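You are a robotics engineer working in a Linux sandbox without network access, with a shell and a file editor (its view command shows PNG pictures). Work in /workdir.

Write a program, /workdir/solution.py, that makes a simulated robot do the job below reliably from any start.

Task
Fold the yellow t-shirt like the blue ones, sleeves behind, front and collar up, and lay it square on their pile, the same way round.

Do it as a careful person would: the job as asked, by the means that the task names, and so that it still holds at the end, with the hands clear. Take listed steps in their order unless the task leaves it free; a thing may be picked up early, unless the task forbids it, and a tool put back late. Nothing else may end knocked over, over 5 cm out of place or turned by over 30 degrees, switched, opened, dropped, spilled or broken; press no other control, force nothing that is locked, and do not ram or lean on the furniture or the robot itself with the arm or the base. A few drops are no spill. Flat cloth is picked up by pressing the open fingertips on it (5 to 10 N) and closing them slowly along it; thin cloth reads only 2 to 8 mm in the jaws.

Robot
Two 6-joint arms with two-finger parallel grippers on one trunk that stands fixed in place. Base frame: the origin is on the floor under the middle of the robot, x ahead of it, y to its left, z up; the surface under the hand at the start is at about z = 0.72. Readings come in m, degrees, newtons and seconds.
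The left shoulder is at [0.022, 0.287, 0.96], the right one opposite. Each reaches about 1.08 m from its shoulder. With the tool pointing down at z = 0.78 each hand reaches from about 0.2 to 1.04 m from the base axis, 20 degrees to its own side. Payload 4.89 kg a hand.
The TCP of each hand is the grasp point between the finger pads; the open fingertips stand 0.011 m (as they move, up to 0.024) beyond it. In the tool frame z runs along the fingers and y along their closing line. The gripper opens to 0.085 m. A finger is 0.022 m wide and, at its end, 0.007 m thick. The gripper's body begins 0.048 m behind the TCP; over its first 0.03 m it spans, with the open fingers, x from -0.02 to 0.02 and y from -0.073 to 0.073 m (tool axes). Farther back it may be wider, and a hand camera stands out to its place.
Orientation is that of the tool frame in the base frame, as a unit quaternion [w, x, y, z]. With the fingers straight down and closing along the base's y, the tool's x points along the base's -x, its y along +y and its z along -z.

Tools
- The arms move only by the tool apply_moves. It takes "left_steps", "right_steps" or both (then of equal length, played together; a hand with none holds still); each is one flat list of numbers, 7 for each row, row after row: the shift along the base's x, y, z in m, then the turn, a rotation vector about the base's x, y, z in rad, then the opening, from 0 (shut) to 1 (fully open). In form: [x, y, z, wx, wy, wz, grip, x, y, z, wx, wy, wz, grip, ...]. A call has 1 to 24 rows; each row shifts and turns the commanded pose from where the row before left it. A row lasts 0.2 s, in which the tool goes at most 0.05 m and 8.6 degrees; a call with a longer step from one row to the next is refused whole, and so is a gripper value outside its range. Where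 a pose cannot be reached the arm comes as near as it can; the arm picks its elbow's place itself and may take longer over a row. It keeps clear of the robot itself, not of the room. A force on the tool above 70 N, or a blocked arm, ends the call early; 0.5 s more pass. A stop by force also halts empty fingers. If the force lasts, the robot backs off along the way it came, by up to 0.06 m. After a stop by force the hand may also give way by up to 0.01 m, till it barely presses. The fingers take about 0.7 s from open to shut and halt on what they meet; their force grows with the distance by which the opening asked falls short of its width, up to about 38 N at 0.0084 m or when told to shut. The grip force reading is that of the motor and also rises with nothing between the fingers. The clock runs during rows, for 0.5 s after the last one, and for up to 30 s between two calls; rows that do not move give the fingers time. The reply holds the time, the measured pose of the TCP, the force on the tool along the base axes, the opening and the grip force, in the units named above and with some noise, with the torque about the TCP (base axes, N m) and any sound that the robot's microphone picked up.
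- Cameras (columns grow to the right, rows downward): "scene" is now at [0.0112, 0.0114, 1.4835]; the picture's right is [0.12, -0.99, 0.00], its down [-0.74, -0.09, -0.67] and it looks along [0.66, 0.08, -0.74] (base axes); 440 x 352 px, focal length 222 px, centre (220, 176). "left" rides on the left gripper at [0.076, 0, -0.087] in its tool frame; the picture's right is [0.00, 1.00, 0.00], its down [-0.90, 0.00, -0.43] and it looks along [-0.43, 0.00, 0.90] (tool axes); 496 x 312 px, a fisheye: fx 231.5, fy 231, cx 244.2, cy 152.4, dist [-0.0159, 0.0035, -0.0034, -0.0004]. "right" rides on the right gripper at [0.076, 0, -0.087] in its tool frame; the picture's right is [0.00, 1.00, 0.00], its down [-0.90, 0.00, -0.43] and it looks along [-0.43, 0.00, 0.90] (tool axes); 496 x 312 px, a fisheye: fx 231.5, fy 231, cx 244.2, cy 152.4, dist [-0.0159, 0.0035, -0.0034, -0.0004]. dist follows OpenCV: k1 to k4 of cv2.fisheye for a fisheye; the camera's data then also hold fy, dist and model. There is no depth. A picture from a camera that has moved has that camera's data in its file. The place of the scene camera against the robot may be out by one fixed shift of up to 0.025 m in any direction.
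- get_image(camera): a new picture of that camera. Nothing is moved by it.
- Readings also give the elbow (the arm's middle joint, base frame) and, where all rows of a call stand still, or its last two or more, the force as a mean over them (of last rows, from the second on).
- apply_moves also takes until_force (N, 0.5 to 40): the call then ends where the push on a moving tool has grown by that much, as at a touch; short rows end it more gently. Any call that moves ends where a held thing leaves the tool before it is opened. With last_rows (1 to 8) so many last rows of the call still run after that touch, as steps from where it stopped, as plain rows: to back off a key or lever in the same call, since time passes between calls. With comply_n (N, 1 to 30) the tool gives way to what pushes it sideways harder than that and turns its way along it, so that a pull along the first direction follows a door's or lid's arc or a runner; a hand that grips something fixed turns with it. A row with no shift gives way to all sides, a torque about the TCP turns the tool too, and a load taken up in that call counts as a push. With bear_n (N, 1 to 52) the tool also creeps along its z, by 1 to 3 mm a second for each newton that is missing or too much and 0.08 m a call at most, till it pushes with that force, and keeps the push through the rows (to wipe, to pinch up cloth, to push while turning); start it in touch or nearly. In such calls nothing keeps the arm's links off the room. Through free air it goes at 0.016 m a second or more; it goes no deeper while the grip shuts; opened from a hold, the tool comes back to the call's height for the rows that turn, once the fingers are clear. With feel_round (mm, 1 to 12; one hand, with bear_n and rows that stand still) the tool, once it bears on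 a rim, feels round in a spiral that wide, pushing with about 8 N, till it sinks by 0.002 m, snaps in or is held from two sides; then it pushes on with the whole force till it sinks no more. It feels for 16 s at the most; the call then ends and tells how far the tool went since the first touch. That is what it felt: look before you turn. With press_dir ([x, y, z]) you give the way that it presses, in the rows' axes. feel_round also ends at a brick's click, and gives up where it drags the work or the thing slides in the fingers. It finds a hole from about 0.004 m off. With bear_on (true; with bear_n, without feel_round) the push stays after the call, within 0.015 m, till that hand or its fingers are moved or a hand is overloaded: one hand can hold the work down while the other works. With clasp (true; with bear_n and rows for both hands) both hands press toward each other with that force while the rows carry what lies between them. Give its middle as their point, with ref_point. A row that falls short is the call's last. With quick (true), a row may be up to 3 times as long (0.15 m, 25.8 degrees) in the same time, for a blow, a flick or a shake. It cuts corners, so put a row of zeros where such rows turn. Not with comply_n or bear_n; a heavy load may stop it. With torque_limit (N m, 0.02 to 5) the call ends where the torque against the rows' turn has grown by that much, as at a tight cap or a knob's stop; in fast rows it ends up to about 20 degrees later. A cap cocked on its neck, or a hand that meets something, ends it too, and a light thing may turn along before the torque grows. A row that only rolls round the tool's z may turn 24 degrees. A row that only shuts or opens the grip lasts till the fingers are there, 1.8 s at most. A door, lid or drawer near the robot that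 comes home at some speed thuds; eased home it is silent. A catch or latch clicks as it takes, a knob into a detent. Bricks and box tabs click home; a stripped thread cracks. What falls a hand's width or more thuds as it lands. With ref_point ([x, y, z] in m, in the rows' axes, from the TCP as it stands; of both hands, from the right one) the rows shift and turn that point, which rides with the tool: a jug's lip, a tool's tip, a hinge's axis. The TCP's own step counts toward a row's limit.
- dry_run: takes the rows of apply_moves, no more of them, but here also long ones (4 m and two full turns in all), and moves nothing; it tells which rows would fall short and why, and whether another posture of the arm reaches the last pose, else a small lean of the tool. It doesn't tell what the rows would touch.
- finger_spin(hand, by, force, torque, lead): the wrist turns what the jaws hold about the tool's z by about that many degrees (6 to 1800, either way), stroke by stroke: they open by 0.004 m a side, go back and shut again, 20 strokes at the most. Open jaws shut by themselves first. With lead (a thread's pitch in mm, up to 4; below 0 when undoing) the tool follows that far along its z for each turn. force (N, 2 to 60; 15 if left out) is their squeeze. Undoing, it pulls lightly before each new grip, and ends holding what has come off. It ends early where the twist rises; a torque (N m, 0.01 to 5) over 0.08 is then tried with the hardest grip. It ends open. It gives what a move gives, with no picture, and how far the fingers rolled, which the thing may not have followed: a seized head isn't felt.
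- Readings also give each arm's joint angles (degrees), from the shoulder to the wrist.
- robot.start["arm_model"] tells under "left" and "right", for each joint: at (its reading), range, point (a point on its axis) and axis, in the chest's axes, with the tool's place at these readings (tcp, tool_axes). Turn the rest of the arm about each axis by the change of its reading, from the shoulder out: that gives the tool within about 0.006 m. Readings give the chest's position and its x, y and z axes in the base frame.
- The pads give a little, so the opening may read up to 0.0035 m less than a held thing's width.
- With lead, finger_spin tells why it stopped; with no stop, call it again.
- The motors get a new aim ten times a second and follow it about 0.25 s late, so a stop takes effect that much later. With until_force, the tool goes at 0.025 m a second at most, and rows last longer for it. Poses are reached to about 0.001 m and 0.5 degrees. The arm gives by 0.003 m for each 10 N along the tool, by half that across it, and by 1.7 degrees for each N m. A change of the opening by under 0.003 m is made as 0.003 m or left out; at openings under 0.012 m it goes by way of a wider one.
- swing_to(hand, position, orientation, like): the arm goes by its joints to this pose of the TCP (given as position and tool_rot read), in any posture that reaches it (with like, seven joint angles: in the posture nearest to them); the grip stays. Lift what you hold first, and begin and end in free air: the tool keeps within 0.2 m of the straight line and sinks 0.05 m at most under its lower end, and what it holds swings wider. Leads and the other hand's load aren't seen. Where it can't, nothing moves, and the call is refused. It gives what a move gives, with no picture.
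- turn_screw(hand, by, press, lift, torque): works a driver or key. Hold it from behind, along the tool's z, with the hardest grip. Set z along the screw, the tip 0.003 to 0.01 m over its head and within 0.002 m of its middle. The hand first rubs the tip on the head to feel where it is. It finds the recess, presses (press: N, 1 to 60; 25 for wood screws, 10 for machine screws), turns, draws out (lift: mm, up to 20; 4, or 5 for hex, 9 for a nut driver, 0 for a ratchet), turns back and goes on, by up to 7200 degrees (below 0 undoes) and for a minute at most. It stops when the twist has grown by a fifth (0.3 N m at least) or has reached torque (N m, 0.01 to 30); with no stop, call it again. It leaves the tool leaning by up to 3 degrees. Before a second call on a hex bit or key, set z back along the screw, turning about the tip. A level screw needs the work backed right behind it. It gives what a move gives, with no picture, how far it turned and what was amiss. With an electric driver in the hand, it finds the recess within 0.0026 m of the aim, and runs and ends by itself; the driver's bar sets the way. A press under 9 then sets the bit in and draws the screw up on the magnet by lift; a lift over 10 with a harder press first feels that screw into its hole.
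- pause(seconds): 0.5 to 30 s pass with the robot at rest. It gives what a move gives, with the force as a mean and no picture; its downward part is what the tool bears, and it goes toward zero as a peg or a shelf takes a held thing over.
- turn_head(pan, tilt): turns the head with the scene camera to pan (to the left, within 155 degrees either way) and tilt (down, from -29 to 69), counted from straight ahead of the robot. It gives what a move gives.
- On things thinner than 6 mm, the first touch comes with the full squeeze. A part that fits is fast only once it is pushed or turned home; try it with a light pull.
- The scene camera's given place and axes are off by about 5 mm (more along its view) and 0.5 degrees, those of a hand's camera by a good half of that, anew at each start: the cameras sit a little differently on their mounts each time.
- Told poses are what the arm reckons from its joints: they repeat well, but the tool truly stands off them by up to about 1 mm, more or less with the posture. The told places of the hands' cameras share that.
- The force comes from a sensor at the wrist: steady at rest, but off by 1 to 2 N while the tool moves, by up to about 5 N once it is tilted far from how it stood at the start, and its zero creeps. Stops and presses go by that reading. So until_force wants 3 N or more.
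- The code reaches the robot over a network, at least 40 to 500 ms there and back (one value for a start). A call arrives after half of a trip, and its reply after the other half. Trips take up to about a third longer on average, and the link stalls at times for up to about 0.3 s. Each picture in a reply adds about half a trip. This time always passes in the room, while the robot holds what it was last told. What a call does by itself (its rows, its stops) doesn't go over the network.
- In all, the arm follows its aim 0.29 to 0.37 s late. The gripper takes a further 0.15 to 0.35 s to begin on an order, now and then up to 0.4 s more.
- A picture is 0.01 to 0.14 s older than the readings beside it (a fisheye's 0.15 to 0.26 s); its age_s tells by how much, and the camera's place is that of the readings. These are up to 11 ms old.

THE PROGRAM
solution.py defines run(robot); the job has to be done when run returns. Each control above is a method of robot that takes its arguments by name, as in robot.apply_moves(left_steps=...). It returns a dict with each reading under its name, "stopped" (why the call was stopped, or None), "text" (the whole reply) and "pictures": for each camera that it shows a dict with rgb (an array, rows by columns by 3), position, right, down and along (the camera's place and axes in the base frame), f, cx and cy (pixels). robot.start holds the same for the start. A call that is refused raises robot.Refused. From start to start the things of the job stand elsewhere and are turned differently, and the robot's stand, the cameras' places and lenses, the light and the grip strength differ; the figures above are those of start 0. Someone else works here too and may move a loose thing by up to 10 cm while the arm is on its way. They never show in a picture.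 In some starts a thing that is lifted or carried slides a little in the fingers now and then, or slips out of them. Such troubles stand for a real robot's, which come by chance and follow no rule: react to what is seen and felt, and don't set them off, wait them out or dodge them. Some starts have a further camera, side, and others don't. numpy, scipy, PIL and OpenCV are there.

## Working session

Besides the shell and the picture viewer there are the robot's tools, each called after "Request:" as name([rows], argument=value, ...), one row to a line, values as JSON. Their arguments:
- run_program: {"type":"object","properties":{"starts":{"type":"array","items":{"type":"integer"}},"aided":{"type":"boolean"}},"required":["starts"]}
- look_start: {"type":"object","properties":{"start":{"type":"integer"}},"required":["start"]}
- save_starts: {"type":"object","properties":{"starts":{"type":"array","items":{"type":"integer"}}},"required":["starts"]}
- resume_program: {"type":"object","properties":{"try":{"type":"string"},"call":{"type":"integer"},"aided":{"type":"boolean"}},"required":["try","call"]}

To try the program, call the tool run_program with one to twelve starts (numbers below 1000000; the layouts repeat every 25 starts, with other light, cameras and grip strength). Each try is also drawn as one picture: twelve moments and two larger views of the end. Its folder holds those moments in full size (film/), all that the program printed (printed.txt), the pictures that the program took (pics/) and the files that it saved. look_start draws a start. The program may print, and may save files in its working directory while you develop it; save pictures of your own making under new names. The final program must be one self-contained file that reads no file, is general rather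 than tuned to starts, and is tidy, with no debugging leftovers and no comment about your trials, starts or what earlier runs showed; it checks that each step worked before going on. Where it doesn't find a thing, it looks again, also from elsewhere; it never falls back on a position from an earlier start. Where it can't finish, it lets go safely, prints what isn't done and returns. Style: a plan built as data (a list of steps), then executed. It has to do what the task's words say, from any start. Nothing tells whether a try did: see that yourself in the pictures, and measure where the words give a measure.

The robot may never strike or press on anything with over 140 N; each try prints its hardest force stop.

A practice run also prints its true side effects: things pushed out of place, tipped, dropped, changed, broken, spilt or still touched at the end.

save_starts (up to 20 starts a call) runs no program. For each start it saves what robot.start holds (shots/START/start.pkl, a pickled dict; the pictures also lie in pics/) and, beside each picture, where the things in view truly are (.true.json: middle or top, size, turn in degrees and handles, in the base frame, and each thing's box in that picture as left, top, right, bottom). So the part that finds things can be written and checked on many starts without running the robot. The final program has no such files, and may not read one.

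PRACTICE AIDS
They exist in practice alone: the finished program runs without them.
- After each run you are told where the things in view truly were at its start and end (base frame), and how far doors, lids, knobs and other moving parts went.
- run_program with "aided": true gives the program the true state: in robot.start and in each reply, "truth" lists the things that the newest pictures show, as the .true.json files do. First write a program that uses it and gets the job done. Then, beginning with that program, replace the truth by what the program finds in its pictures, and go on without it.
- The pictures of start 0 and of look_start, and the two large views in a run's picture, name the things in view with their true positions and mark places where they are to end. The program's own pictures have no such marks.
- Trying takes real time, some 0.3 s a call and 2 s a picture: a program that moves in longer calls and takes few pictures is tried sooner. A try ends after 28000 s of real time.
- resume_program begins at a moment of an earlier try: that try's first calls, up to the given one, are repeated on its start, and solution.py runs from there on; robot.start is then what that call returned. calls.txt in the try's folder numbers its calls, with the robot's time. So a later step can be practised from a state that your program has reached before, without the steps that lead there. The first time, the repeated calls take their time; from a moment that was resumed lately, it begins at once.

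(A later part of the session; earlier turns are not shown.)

View /workdir/pics/a.png

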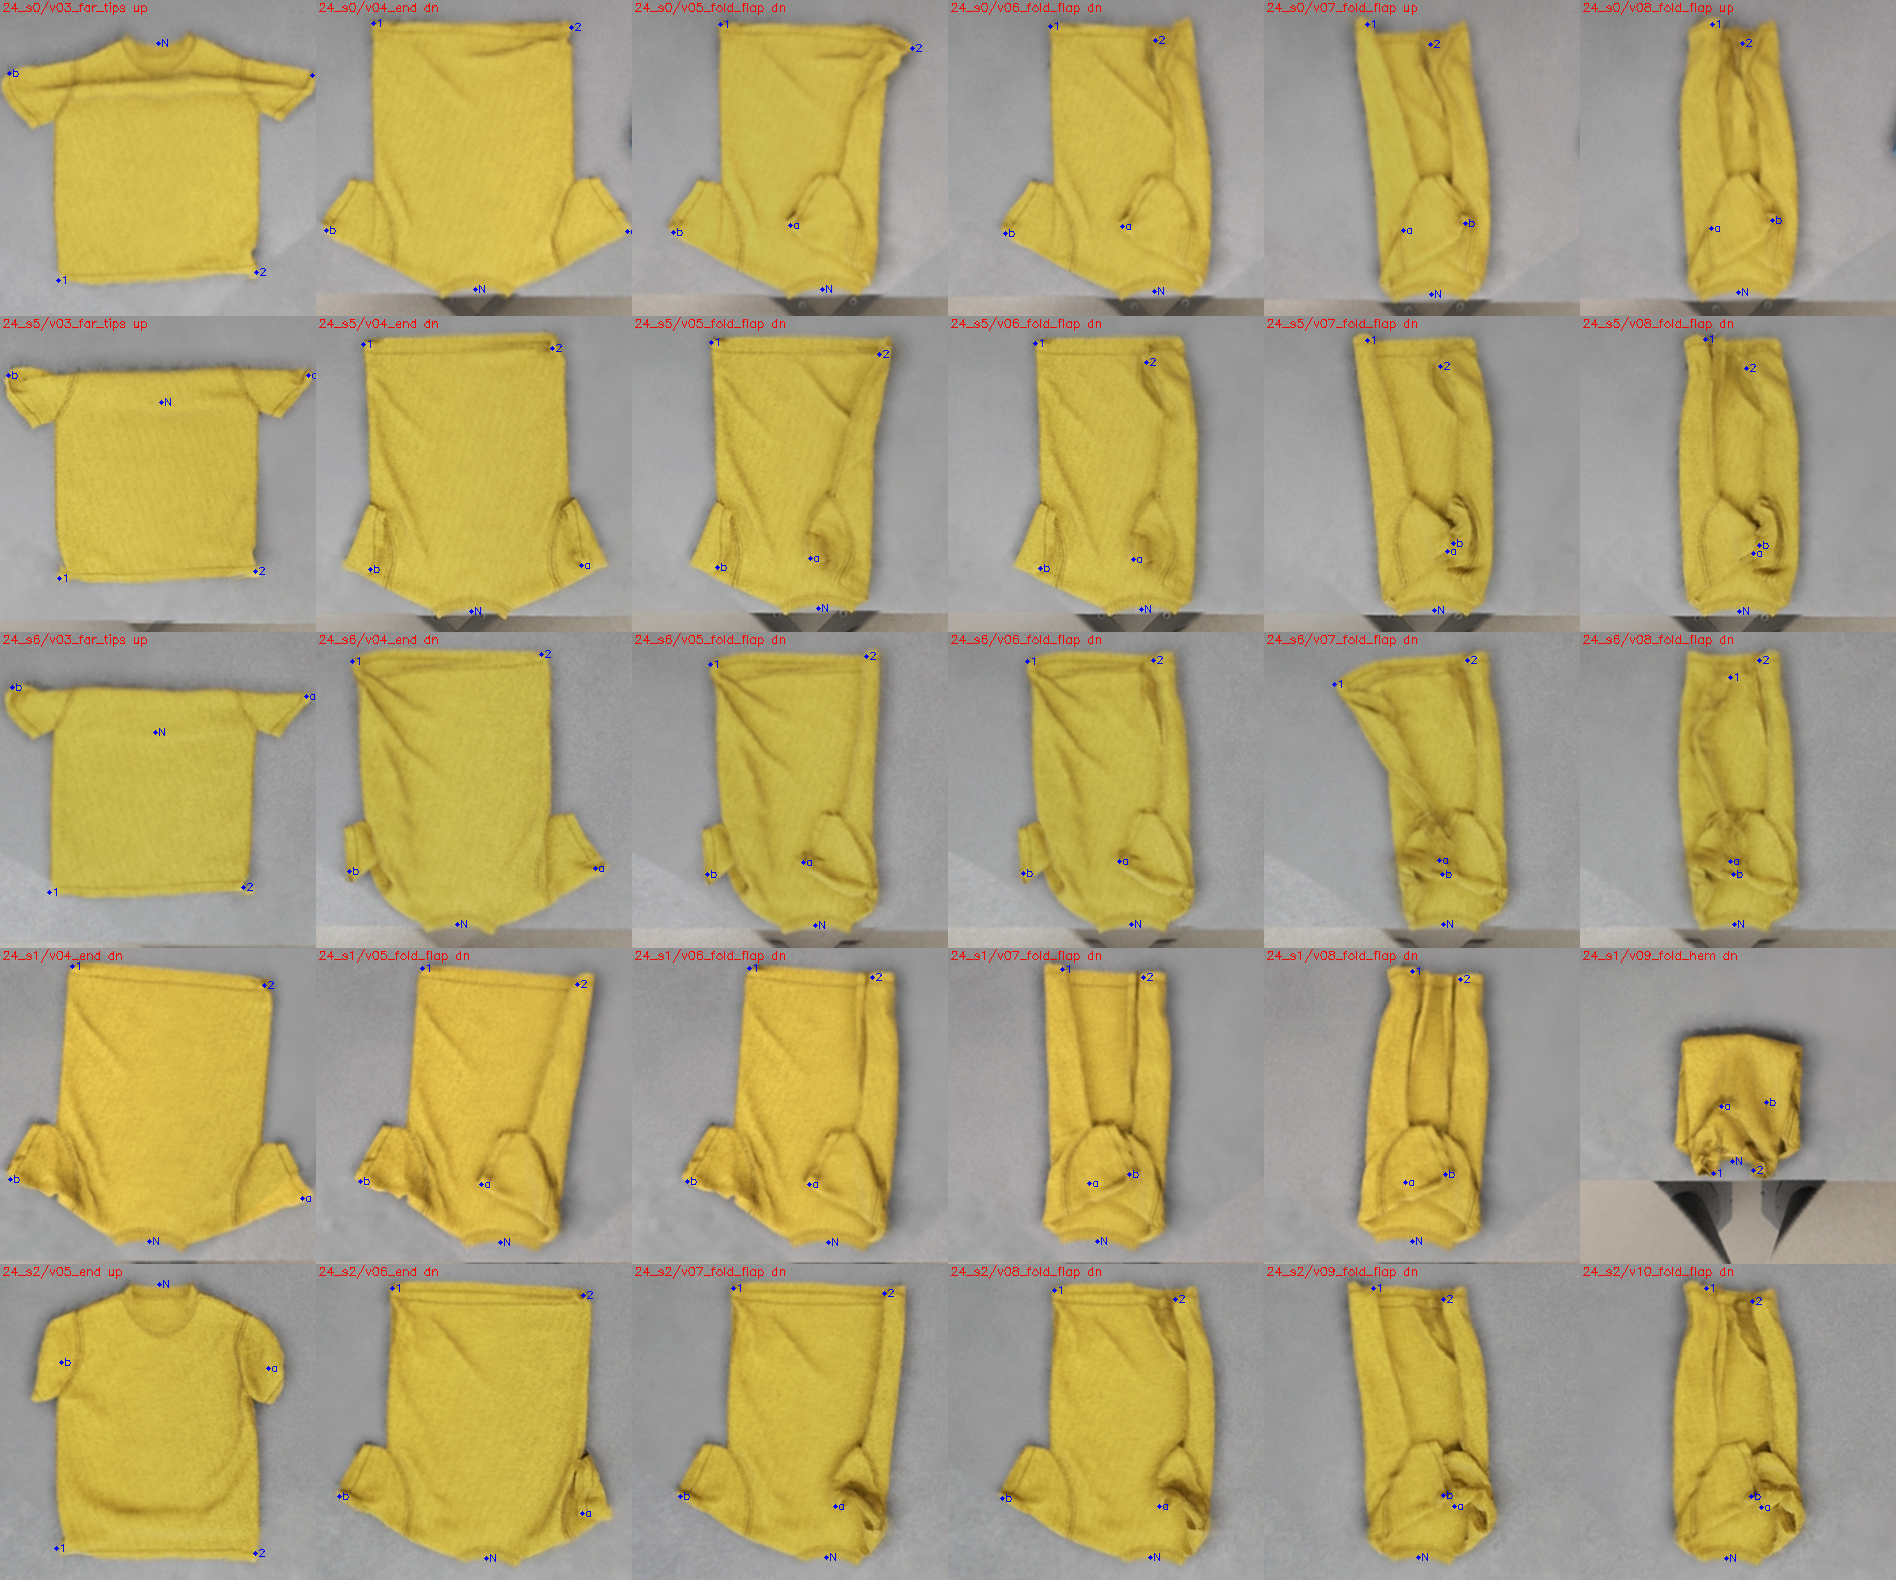

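View /workdir/runs/024_start0/film.png

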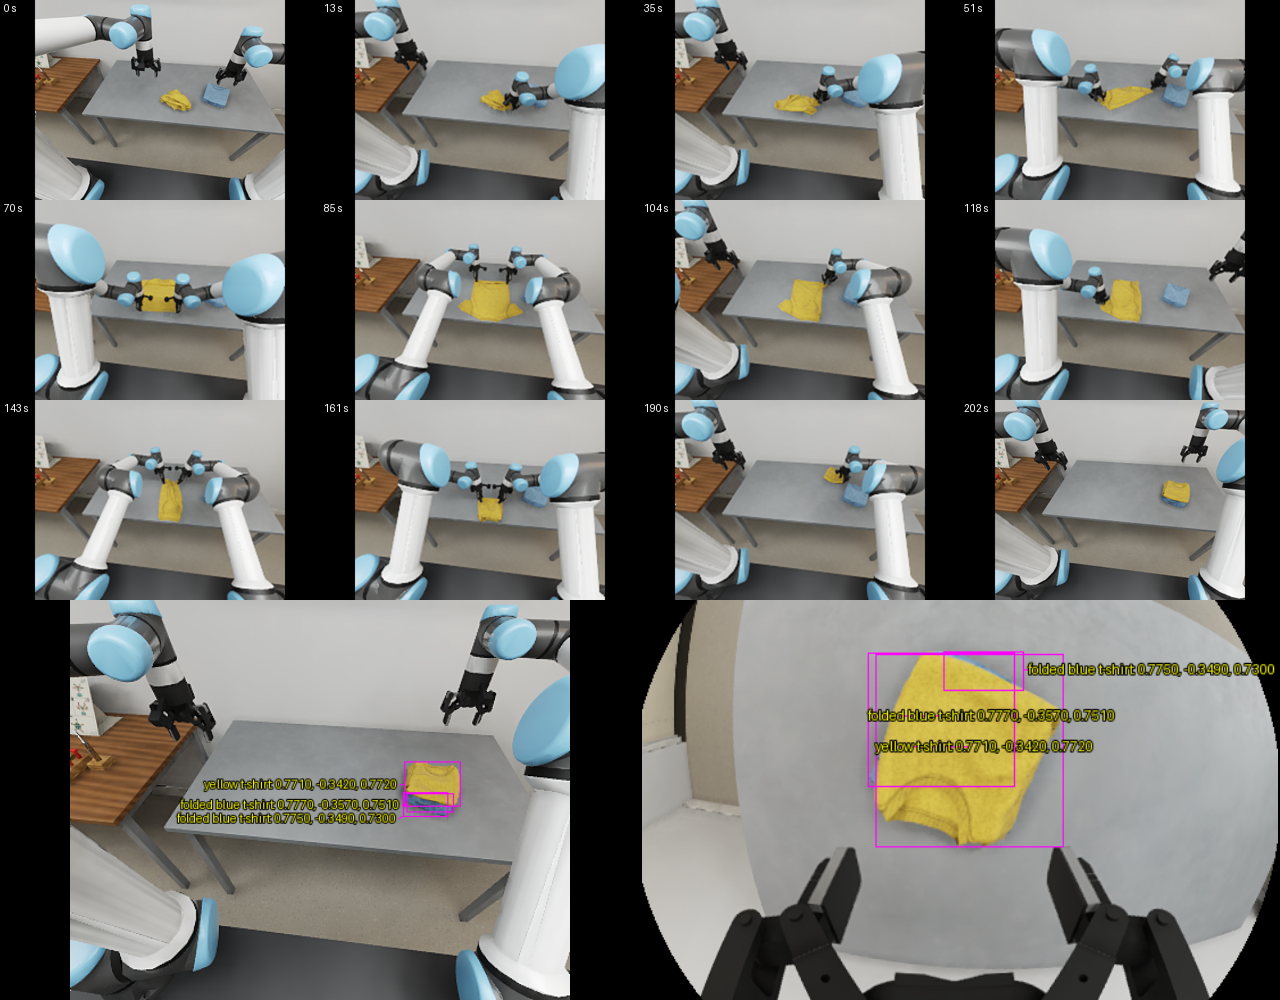

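```bash
cd /workdir && wc -l src/*.py dev/*.py && cat src/a_core.py
```

```text
   520 src/a_core.py
   153 src/b_room.py
   150 src/c_sheet.py
   345 src/d_skills.py
   131 src/e_plans.py
   312 src/f_job.py
    19 src/z_run.py
    84 dev/hooks.py
    14 dev/lib.py
     1 dev/lim.py
    91 dev/mock.py
    13 dev/mont.py
    11 dev/raw.py
    16 dev/sheets.py
    10 dev/strip.py
    10 dev/t_feas.py
     9 dev/t_flat.py
    22 dev/t_lay.py
    21 dev/t_layouts.py
    11 dev/t_pile.py
    10 dev/t_pile0.py
    15 dev/t_plan.py
    16 dev/t_rec.py
    18 dev/t_ridge.py
    13 dev/t_table.py
  2015 total
"""Fold the yellow t-shirt like the blue ones and lay it square on their pile.

The shirt is drawn out of its heap, laid flat face down, folded (sides, then hem), turned over,
lined up beside the pile and drawn onto it by a corner. Lengths are in metres, angles in radians.
"""
from dataclasses import dataclass, replace
from functools import lru_cache
from typing import Callable

import cv2
import numpy as np
from scipy import ndimage
from scipy.spatial.transform import Rotation

HANDS = ("left", "right")
SIDE = {"left": 1.0, "right": -1.0}
OTHER = {"left": "right", "right": "left"}
TABLE_Z = 0.72
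FULL_OPEN = 0.085


class Setback(Exception):
    """A step did not have the effect that it was meant to have."""


# ---------------------------------------------------------------- plane geometry

def norm(v):
    return np.sqrt((np.asarray(v) ** 2).sum(-1))


def unit(v):
    return np.asarray(v, float) / np.maximum(norm(v), 1e-9)[..., None]


def dot(a, b):
    return (a * b).sum(-1)


def heading(angle):
    return np.stack([np.cos(angle), np.sin(angle)], -1)


def bearing(v):
    return np.arctan2(v[..., 1], v[..., 0])


def left_of(v):
    return np.stack([-v[..., 1], v[..., 0]], -1)


def wrap(angle, period=2 * np.pi):
    return (angle + period / 2) % period - period / 2


def over(value, limit):
    return np.maximum(value - limit, 0)


def at(xy, height):
    """Points so high over the table."""
    xy = np.asarray(xy, float)
    return np.concatenate([xy, np.broadcast_to(TABLE_Z + np.asarray(height)[..., None], xy[..., :1].shape)], -1)


@dataclass
class Frame:
    """Places on a shirt: x runs to the left of `ahead`, which points to the collar, and y runs against it."""
    origin: np.ndarray
    ahead: np.ndarray

    def place(self, x, y):
        return self.origin + np.asarray(x)[..., None] * left_of(self.ahead) - np.asarray(y)[..., None] * self.ahead

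    def local(self, xy):
        return dot(xy - self.origin, left_of(self.ahead)), dot(self.origin - xy, self.ahead)


@dataclass
class Box(Frame):
    """A folded shirt, with the origin in its middle."""
    width: float
    length: float
    height: float = 0.0

    def distance(self, xy):
        """How far points lie outside the box; negative inside."""
        x, y = self.local(xy)
        a, b = np.abs(x) - self.width / 2, np.abs(y) - self.length / 2
        return np.hypot(over(a, 0), over(b, 0)) + np.minimum(np.maximum(a, b), 0)

    def fold_corner(self, side):
        return self.place(side * self.width / 2, self.length / 2)


# ---------------------------------------------------------------- kinematics

SHUT_TIPS = 0.0248
UPPER_ARM, FOREARM, WRIST_SIDE, WRIST_OUT, HAND_LENGTH = 0.425, 0.392, 0.134, 0.0997, 0.2422 + SHUT_TIPS
BASE = {hand: np.array([0.06, 0.42 * SIDE[hand], 0.96]) for hand in HANDS}
LONGEST, SHORTEST = UPPER_ARM + FOREARM - 0.022, 0.20
ROLL_RANGE = 2.8
POINTING_DOWN = Rotation.from_quat([0, 1, 0, 0])
UPRIGHT = np.zeros(2)
LEANS = np.radians(np.concatenate([np.arange(0, 60, 0.75), -np.arange(0.75, 30, 0.75)]))


@dataclass
class Pose:
    """`position` is where the fingertips meet when shut. At yaw 0 the hand's camera looks ahead;
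    `tilt` is the level vector that the fingers lean towards."""
    position: np.ndarray
    yaw: float
    tilt: np.ndarray
    opening: float

    def rotation(self):
        lean = Rotation.from_rotvec([self.tilt[1], -self.tilt[0], 0])
        return lean * Rotation.from_rotvec([0, 0, self.yaw]) * POINTING_DOWN

    def towards(self, other, share):
        return Pose(*(a + share * (b - a) for a, b in zip(vars(self).values(), vars(other).values())))


def finger_axis(tilt):
    angle = norm(tilt)[..., None]
    return np.concatenate([np.sin(angle) * unit(tilt), -np.cos(angle)], -1)


def tips_short(opening):
    """How far open fingertips stay behind the place where they meet; the fingers swing on an arc."""
    return 0.057 * (0.997 - np.sqrt(1 - (opening / 0.114 - 0.087) ** 2))


def radius(hand, xy):
    return norm(xy[..., :2] - BASE[hand][:2])


def outward(hand, xy):
    return unit(xy[..., :2] - BASE[hand][:2])


def arm_plane(hand, wrist):
    """The level axes along and across the plane in which the arm bends."""
    swing = SIDE[hand] * np.arcsin(np.minimum(WRIST_SIDE / radius(hand, wrist), 1.0))
    along = heading(bearing(outward(hand, wrist)) + swing)
    return at(along, -TABLE_Z), at(left_of(along), -TABLE_Z)


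def strain(hand, position, tilt):
    """By how much the arm is too short or too long for these poses."""
    axis = finger_axis(tilt)
    wrist = position - HAND_LENGTH * axis
    along, across = arm_plane(hand, wrist)
    end = wrist - WRIST_OUT * unit(np.cross(axis, across)) - BASE[hand]
    length = np.hypot(dot(end, along), end[..., 2])
    return over(length, LONGEST) + over(SHORTEST, length)


@lru_cache(None)
def lean_table(centimetres):
    radii = np.arange(0.16, 1.25, 0.01)
    points = at(BASE["left"][:2] + np.outer(radii, [1, 0]), centimetres / 100)
    fits = strain("left", points[:, None], np.outer(LEANS, [1, 0])) == 0
    return radii, np.where(fits.any(-1), LEANS[fits.argmax(-1)], 2.0)


def lean_needed(hand, xy, height=0.0):
    """The least lean of the fingers, away from the arm's base, that reaches these points; 2 if none does."""
    return np.interp(radius(hand, xy), *lean_table(round(height * 100)))


def effort(hand, xy, height=0.0):
    """How awkward it is for the hand to work at these points."""
    lean = np.abs(lean_needed(hand, xy, height))
    return lean + 20 * over(lean, 0.55 + height) + 20 * over(0.39, radius(hand, xy))


def pair_effort(spots, height=0.0):
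    """How awkward it is for both hands to work at once; the farther out, the less their line may be askew."""
    line, middle = spots["left"] - spots["right"], (spots["left"] + spots["right"]) / 2
    skew = np.abs(wrap(bearing(line) - bearing(outward("right", middle) - outward("left", middle))))
    reach = np.maximum(radius("left", middle), radius("right", middle)) + 0.15 * height
    limit = np.interp(reach, [0.72, 0.86, 1.0], [1.6, 1.0, 0.55]) + 3 * np.minimum(norm(line) - 0.135, 0.13)
    return sum(effort(hand, spots[hand], height) for hand in HANDS) + 0.1 * skew + 5 * over(skew, limit)


def mid_yaw(hand, xy):
    return bearing(outward(hand, xy)) + SIDE[hand] * 0.2


def easy_yaw(hand, xy, closing, turn=0.0):
    """The yaw that closes the fingers along a direction, with the camera away from the other arm
    and room in the wrist for a coming turn."""
    liked = mid_yaw(hand, xy) + SIDE[hand] * min(0.7, over(ROLL_RANGE - np.pi / 2, abs(turn) / 2)) - turn / 2
    return liked + wrap(bearing(closing) + np.pi / 2 - liked, np.pi)


def within_reach(hand, pose):
    """The nearest pose that the arm can take: leaning more, or rolled less."""
    tilts = pose.tilt + LEANS[:, None] * outward(hand, pose.position)
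    middle = mid_yaw(hand, pose.position)
    return replace(pose, tilt=tilts[strain(hand, pose.position, tilts).argmin()],
                   yaw=np.clip(pose.yaw, middle - ROLL_RANGE, middle + ROLL_RANGE))


def arm_links(hand, position, axis):
    """The arm up to the gripper as (end, end, radius) capsules, with the elbow up."""
    base, up = BASE[hand], np.array([0.0, 0.0, 1.0])
    wrist = position - HAND_LENGTH * axis
    along, across = arm_plane(hand, wrist)
    inward = -SIDE[hand] * across
    corner = wrist - WRIST_OUT * unit(np.cross(axis, across))
    forearm_end = corner - WRIST_SIDE * inward
    x, z = dot(forearm_end - base, along)[..., None], forearm_end[..., 2:] - base[2]
    span = np.hypot(x, z)
    rise = np.arctan2(z, x) + np.arccos(np.minimum(1, (UPPER_ARM ** 2 + span ** 2 - FOREARM ** 2) / (2 * UPPER_ARM * span)))
    elbow = base + UPPER_ARM * (np.cos(rise) * along + np.sin(rise) * up)
    return [(base - 0.17 * up, base, 0.08), (base, base + 0.15 * inward, 0.08),
            (base + 0.138 * inward, elbow + 0.138 * inward, 0.065), (elbow + 0.14 * inward, elbow, 0.08),
            (elbow, forearm_end, 0.055), (forearm_end, corner, 0.06), (corner, wrist, 0.06),
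            (wrist - 0.02 * axis, position - 0.115 * axis, 0.055)]


def arm_outline(reading, hand):
    """The whole arm, with its gripper and camera, as capsules."""
    w, x, y, z = reading[hand + "_tool_rot"]
    ex, ey, ez = Rotation.from_quat([x, y, z, w]).as_matrix().T
    tcp, gap = np.array(reading[hand + "_position"]), reading[hand + "_opening"] / 2 + 0.005
    return arm_links(hand, tcp + SHUT_TIPS * ez, ez) + [
        (tcp - 0.07 * ez - 0.045 * ey, tcp - 0.07 * ez + 0.045 * ey, 0.04),
        (tcp - 0.1 * ez, tcp - 0.095 * ez + 0.076 * ex, 0.03),
        *((tcp - 0.05 * ez + side * ey, tcp + 0.012 * ez + side * ey, 0.018) for side in (-gap, gap))]


def arm_gap(positions, tilts):
    """The air between the two arms; both arguments map the hands to arrays of poses."""
    beads, sizes = [], []
    for hand in HANDS:
        position, axis = positions[hand], finger_axis(tilts[hand])
        parts = arm_links(hand, position, axis)[2:] + [(position - 0.115 * axis, position - 0.075 * axis, 0.075)]
        counts = (7, 3, 7, 3, 3, 3, 2)
        beads.append(np.stack([a + share * (b - a) for (a, b, _), count in zip(parts, counts)
                               for share in np.linspace(0, 1, count)], -2).astype(np.float32))
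        sizes = np.repeat([part[2] for part in parts], counts)
    return (norm(beads[0][..., None, :] - beads[1][..., None, :, :]) - sizes[:, None] - sizes).min((-1, -2))


def gap_along(track):
    """The air between the arms for each pair of poses in these lists."""
    return arm_gap(*({hand: np.array([getattr(pose, field) for pose in track[hand]]) for hand in HANDS}
                     for field in ("position", "tilt")))


def splay_needed(spots, height):
    """How far the hands must lean away from each other to work at these spots; 1 if they cannot."""
    splay = np.ones(spots["left"].shape[:-1])
    for trial in (0.0, 0.12, 0.24, 0.36):
        undecided = splay == 1
        xy = {hand: spots[hand][undecided] for hand in HANDS}
        tilts = {}
        for hand in HANDS:
            tilt, out = trial * unit(xy[OTHER[hand]] - xy[hand]), outward(hand, xy[hand])
            lean = np.minimum(lean_needed(hand, xy[hand], height), 1.0)
            tilts[hand] = tilt + (over(lean, dot(tilt, out)) * (lean > 0))[..., None] * out
        splay[undecided] = np.where(arm_gap({hand: at(xy[hand], height) for hand in HANDS}, tilts) > 0.018, trial, 1)
    return splay


# ---------------------------------------------------------------- motion

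FREE_STEP = 0.085


class Arms:
    """Moves the two hands through waypoints and keeps the newest readings.

    A waypoint maps hands to the Pose fields that change; "step" in it sets the length of its rows."""

    def __init__(self, robot):
        self.robot, self.reading = robot, robot.start
        self.pose = {}
        for hand in HANDS:
            width = self.reading[hand + "_opening"]
            self.pose[hand] = self.measured(hand, 0.0 if width < 0.015 else min(width, FULL_OPEN))

    def rotation(self, hand):
        w, x, y, z = self.reading[hand + "_tool_rot"]
        return Rotation.from_quat([x, y, z, w])

    def position(self, hand):
        return self.reading[hand + "_position"] + self.rotation(hand).apply([0, 0, SHUT_TIPS])

    def measured(self, hand, opening):
        axis = self.rotation(hand).apply([0, 0, 1])
        pose = Pose(self.position(hand), 0.0, unit(axis[:2]) * np.arccos(np.clip(-axis[2], -1, 1)), opening)
        yaw, middle = -(pose.rotation().inv() * self.rotation(hand)).as_rotvec()[2], mid_yaw(hand, pose.position)
        return replace(pose, yaw=middle + wrap(yaw - middle))

    def holds(self, hand):
        return self.pose[hand].opening == 0 and self.reading[hand + "_opening"] > 0.0008

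    def track(self, waypoints, step):
        """The poses of both hands, row by row, and the last ones as they were asked for."""
        track, now = {hand: [] for hand in HANDS}, self.pose
        for point in waypoints:
            goal = {hand: replace(now[hand], **point.get(hand, {})) for hand in HANDS}
            count = 1
            for hand in HANDS:
                a, b = within_reach(hand, now[hand]), within_reach(hand, goal[hand])
                turn = np.hypot(b.yaw - a.yaw, norm(b.tilt - a.tilt)) / (0.28 if step > 0.05 else 0.13)
                count = max(count, int(np.ceil(max(norm(b.position - a.position) / point.get("step", step), turn))))
            for hand in HANDS:
                track[hand] += [within_reach(hand, now[hand].towards(goal[hand], (i + 1) / count)) for i in range(count)]
            now = goal
        return track, now

    def move(self, *waypoints, step=0.045, **options):
        track, goal = self.track(waypoints, step)
        hands = [hand for hand in HANDS if any(hand in point for point in waypoints)]
        try:
            stopped = self.play({hand: track[hand] for hand in hands}, step > 0.05, options)
        except self.robot.Refused as refusal:
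            stopped, options = str(refusal), {}
        lost = []
        for hand in hands:
            if norm(self.position(hand) - goal[hand].position) < 0.012:
                self.pose[hand] = replace(goal[hand], position=self.position(hand)) if stopped else goal[hand]
            else:
                self.pose[hand] = self.measured(hand, goal[hand].opening if "until_force" in options else
                                                min(self.reading[hand + "_opening"], FULL_OPEN))
                lost.append(hand)
        if lost and not (stopped and "until_force" in options):
            raise Setback(f"the {lost[0]} hand did not get where it was sent")
        return stopped

    def play(self, track, quick, options):
        longest, widest = (0.14, 0.42) if quick else (0.049, 0.147)
        last = {hand: (np.array(self.reading[hand + "_position"]), self.rotation(hand)) for hand in track}
        rows = {hand: [] for hand in track}
        for poses in zip(*track.values()):
            steps = {}
            for hand, pose in zip(track, poses):
                tcp, rotation = pose.position - SHUT_TIPS * finger_axis(pose.tilt), pose.rotation()
                steps[hand] = (tcp - last[hand][0], (rotation * last[hand][1].inv()).as_rotvec(), pose.opening)
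                last[hand] = (tcp, rotation)
            parts = max(int(max(norm(s) / longest, norm(t) / widest)) + 1 for s, t, _ in steps.values())
            for hand, (shift, turn, opening) in steps.items():
                rows[hand] += [[*shift / parts, *turn / parts, np.clip(opening / FULL_OPEN, 0, 1)]] * parts
        if quick:
            options = dict(options, quick=True)
        for first in range(0, len(next(iter(rows.values()))), 24):
            steps = {hand + "_steps": [float(v) for row in rows[hand][first:first + 24] for v in row] for hand in rows}
            self.reading = self.robot.apply_moves(**steps, **options)
            if self.reading["stopped"]:
                break
        return self.reading["stopped"]

    def swing(self, now, goals):
        """Waypoints to these poses on arcs round the arms' bases."""
        def between(hand, share):
            a, b = now[hand].position, goals[hand].position
            angle = (1 - share) * bearing(outward(hand, a)) + share * bearing(outward(hand, b))
            pose = now[hand].towards(goals[hand], share)
            pose.position[:2] = BASE[hand][:2] + ((1 - share) * radius(hand, a) + share * radius(hand, b)) * heading(angle)
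            return vars(pose)
        count = 1 + int(max(norm(outward(hand, now[hand].position) - outward(hand, pose.position))
                            for hand, pose in goals.items()) / 0.6)
        return [{hand: between(hand, (i + 1) / count) for hand in goals} for i in range(count)]

    def travel(self, goals, before=(), after=()):
        """Take the hands through the air to these poses, by a route on which the arms do not meet."""
        now = self.track(before, FREE_STEP)[1]
        aside = {hand: resting_pose(hand, goals.get(hand, now[hand]).position) for hand in HANDS}
        routes = [[goals], *([{hand: goals[hand]} for hand in order if hand in goals] for order in (HANDS, HANDS[::-1])),
                  *([{hand: aside[hand]}, {**now, **goals}] for hand in goals), [aside, {**now, **goals}]]
        tried = []
        for route in routes:
            waypoints, poses = list(before), now
            for stage in route:
                waypoints += self.swing(poses, stage)
                poses = {**poses, **stage}
            gaps = gap_along(self.track(waypoints, FREE_STEP)[0])
            tried.append((gaps.min(), waypoints))
            if gaps.min() >= min(0.015, gaps[0], gaps[-1]) - 0.002:
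                break
        self.move(*max(tried, key=lambda trial: trial[0])[1], *after, step=FREE_STEP)


def resting_pose(hand, work):
    """A pose high up on the hand's own side of the place of work."""
    way = SIDE[hand] * max(SIDE[hand] * bearing(outward(hand, work)) + 0.7, 0.0)
    return Pose(at(BASE[hand][:2] + 0.48 * heading(way), 0.34), way, UPRIGHT, FULL_OPEN)


# ---------------------------------------------------------------- cameras

OWN_FINGERS = np.array([(25, 312), (60, 228), (108, 226), (130, 188), (165, 179), (176, 212), (160, 275),
                        (328, 275), (311, 212), (322, 179), (358, 188), (380, 226), (428, 228), (465, 312)])


def project(picture, points):
    """Pixel columns and rows of points given in the base frame."""
    d = points - np.asarray(picture["position"])
    x, y, z = (d @ np.asarray(picture[axis]) for axis in ("right", "down", "along"))
    if picture.get("model") == "fisheye":
        off = np.hypot(x, y) + 1e-9
        angle = np.arctan2(off, z)
        scale = angle * np.polyval([*picture["dist"][::-1], 1.0], np.minimum(angle, 1.4) ** 2) / off
    else:
        scale = 1 / np.maximum(z, 1e-3)
    return picture["cx"] + picture["f"] * x * scale, picture["cy"] + picture.get("fy", picture["f"]) * y * scale


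def rays(picture, u, v):
    """Unit directions in the base frame through these pixels."""
    x, y = (u - picture["cx"]) / picture["f"], (v - picture["cy"]) / picture.get("fy", picture["f"])
    z = np.ones_like(x)
    if picture.get("model") == "fisheye":
        off = np.hypot(x, y) + 1e-9
        z = off / np.tan(off / np.polyval([*picture["dist"][::-1], 1.0], off ** 2))
    return unit(np.stack([x, y, z], -1) @ np.array([picture["right"], picture["down"], picture["along"]]))


def unobstructed(picture, camera, reading):
    """The pixels that show the room rather than the robot or the lens's rim."""
    height, width = picture["rgb"].shape[:2]
    u, v = np.meshgrid(np.arange(1.5, width, 4), np.arange(1.5, height, 4))
    sight = rays(picture, u, v)
    parts = [part for hand in HANDS for part in arm_outline(reading, hand)[:5 if hand == camera else None]]
    parts += [(np.array([x, -0.55, 0.78]), np.array([x, 0.55, 0.78]), 0.05) for x in (0.02, 0.1, 0.17)]
    clear = np.ones(u.shape, bool)
    for a, b, size in parts:
        beads = a - picture["position"] + np.linspace(0, 1, 2 + int(2 * norm(b - a) / size))[:, None] * (b - a)
        clear &= (sight @ beads.T < np.sqrt(np.maximum(norm(beads) ** 2 - size ** 2, 1e-4))).all(-1)
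    if camera in HANDS:
        clear &= np.hypot(u - picture["cx"], v - picture["cy"]) < 242
    clear = cv2.resize(clear.astype(np.uint8), (width, height), interpolation=cv2.INTER_NEAREST)
    if camera in HANDS:
        cv2.fillPoly(clear, [OWN_FINGERS], 0)
    return cv2.erode(clear, np.ones((5, 5), np.uint8), borderValue=0)


@dataclass
class Grid:
    """A square map of the table's plane; its rows run against `ahead`, its columns to the right of it."""
    centre: np.ndarray
    half: float
    cell: float
    ahead: tuple = (1.0, 0.0)

    def __post_init__(self):
        self.size = int(round(2 * self.half / self.cell))
        self.axes = np.stack([-left_of(np.asarray(self.ahead)), -np.asarray(self.ahead)])
        self.xy = self.place(np.stack(np.meshgrid(np.arange(self.size), np.arange(self.size)), -1))

    def place(self, pixels):
        return self.centre[:2] + (pixels - (self.size - 1) / 2) * self.cell @ self.axes

    def pixel(self, xy):
        return (xy - self.centre[:2]) @ self.axes.T / self.cell + (self.size - 1) / 2

    def sample(self, image, xy):
        pixels = self.pixel(np.asarray(xy))
        return ndimage.map_coordinates(image, [pixels[..., 1].ravel(), pixels[..., 0].ravel()], output=float,
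                                       order=1, mode="nearest").reshape(pixels.shape[:-1])


class View:
    """A picture, and which part of it the robot leaves free."""

    def __init__(self, picture, camera, reading):
        self.picture, self.camera = picture, camera
        self.clear = unobstructed(picture, camera, reading)

    def flattened(self, grid, height):
        """The picture as seen from straight above, for things at this height: colours and validity."""
        u, v = (a.astype(np.float32) for a in project(self.picture, at(grid.xy, height)))
        return (cv2.remap(self.picture["rgb"], u, v, cv2.INTER_CUBIC).astype(np.float32),
                cv2.remap(self.clear, u, v, cv2.INTER_NEAREST) > 0)

    def sharpness(self, xy):
        """Pixels per metre of table, along the worse direction."""
        eye = np.asarray(self.picture["position"])
        height = eye[2] - TABLE_Z
        return self.picture["f"] * height / (norm(xy - eye[:2]) ** 2 + height ** 2)


def yellowness(rgb):
    r, g, b = np.moveaxis(rgb.astype(np.float32), -1, 0)
    return 2 * (np.minimum(r, g) - b) / (r + g + 20) * (g > 0.66 * r) * (g < 1.2 * r)


def blueness(rgb):
    r, _, b = np.moveaxis(rgb.astype(np.float32), -1, 0)
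    return 2 * (b - r) / (r + b + 20)


def largest_blob(mask):
    count, labels, stats, _ = cv2.connectedComponentsWithStats(mask.astype(np.uint8))
    return labels == 1 + stats[1:, cv2.CC_STAT_AREA].argmax() if count > 1 else np.zeros(mask.shape, bool)


def opened(mask, cells):
    disc = cv2.getStructuringElement(cv2.MORPH_ELLIPSE, (cells, cells))
    return cv2.morphologyEx(mask.astype(np.uint8), cv2.MORPH_OPEN, disc) > 0


def blurred(image, cells):
    return cv2.GaussianBlur(image.astype(np.float32), (0, 0), cells)


def dark_lines(rgb, inside):
    """Seams and creases on a map, as complex numbers: their strength, and twice the bearing of their normal."""
    shade = np.log(over(rgb[..., :2].sum(-1), 0) + 10)
    shade = blurred(shade * inside, 1.3) / (blurred(inside, 1.3) + 1e-4)
    uu, vv, uv = (cv2.Sobel(shade, cv2.CV_32F, du, dv) / 4 for du, dv in ((2, 0), (0, 2), (1, 1)))
    return (vv - uu + 2j * uv) * (uu + vv > 0) * ndimage.binary_erosion(inside)
```

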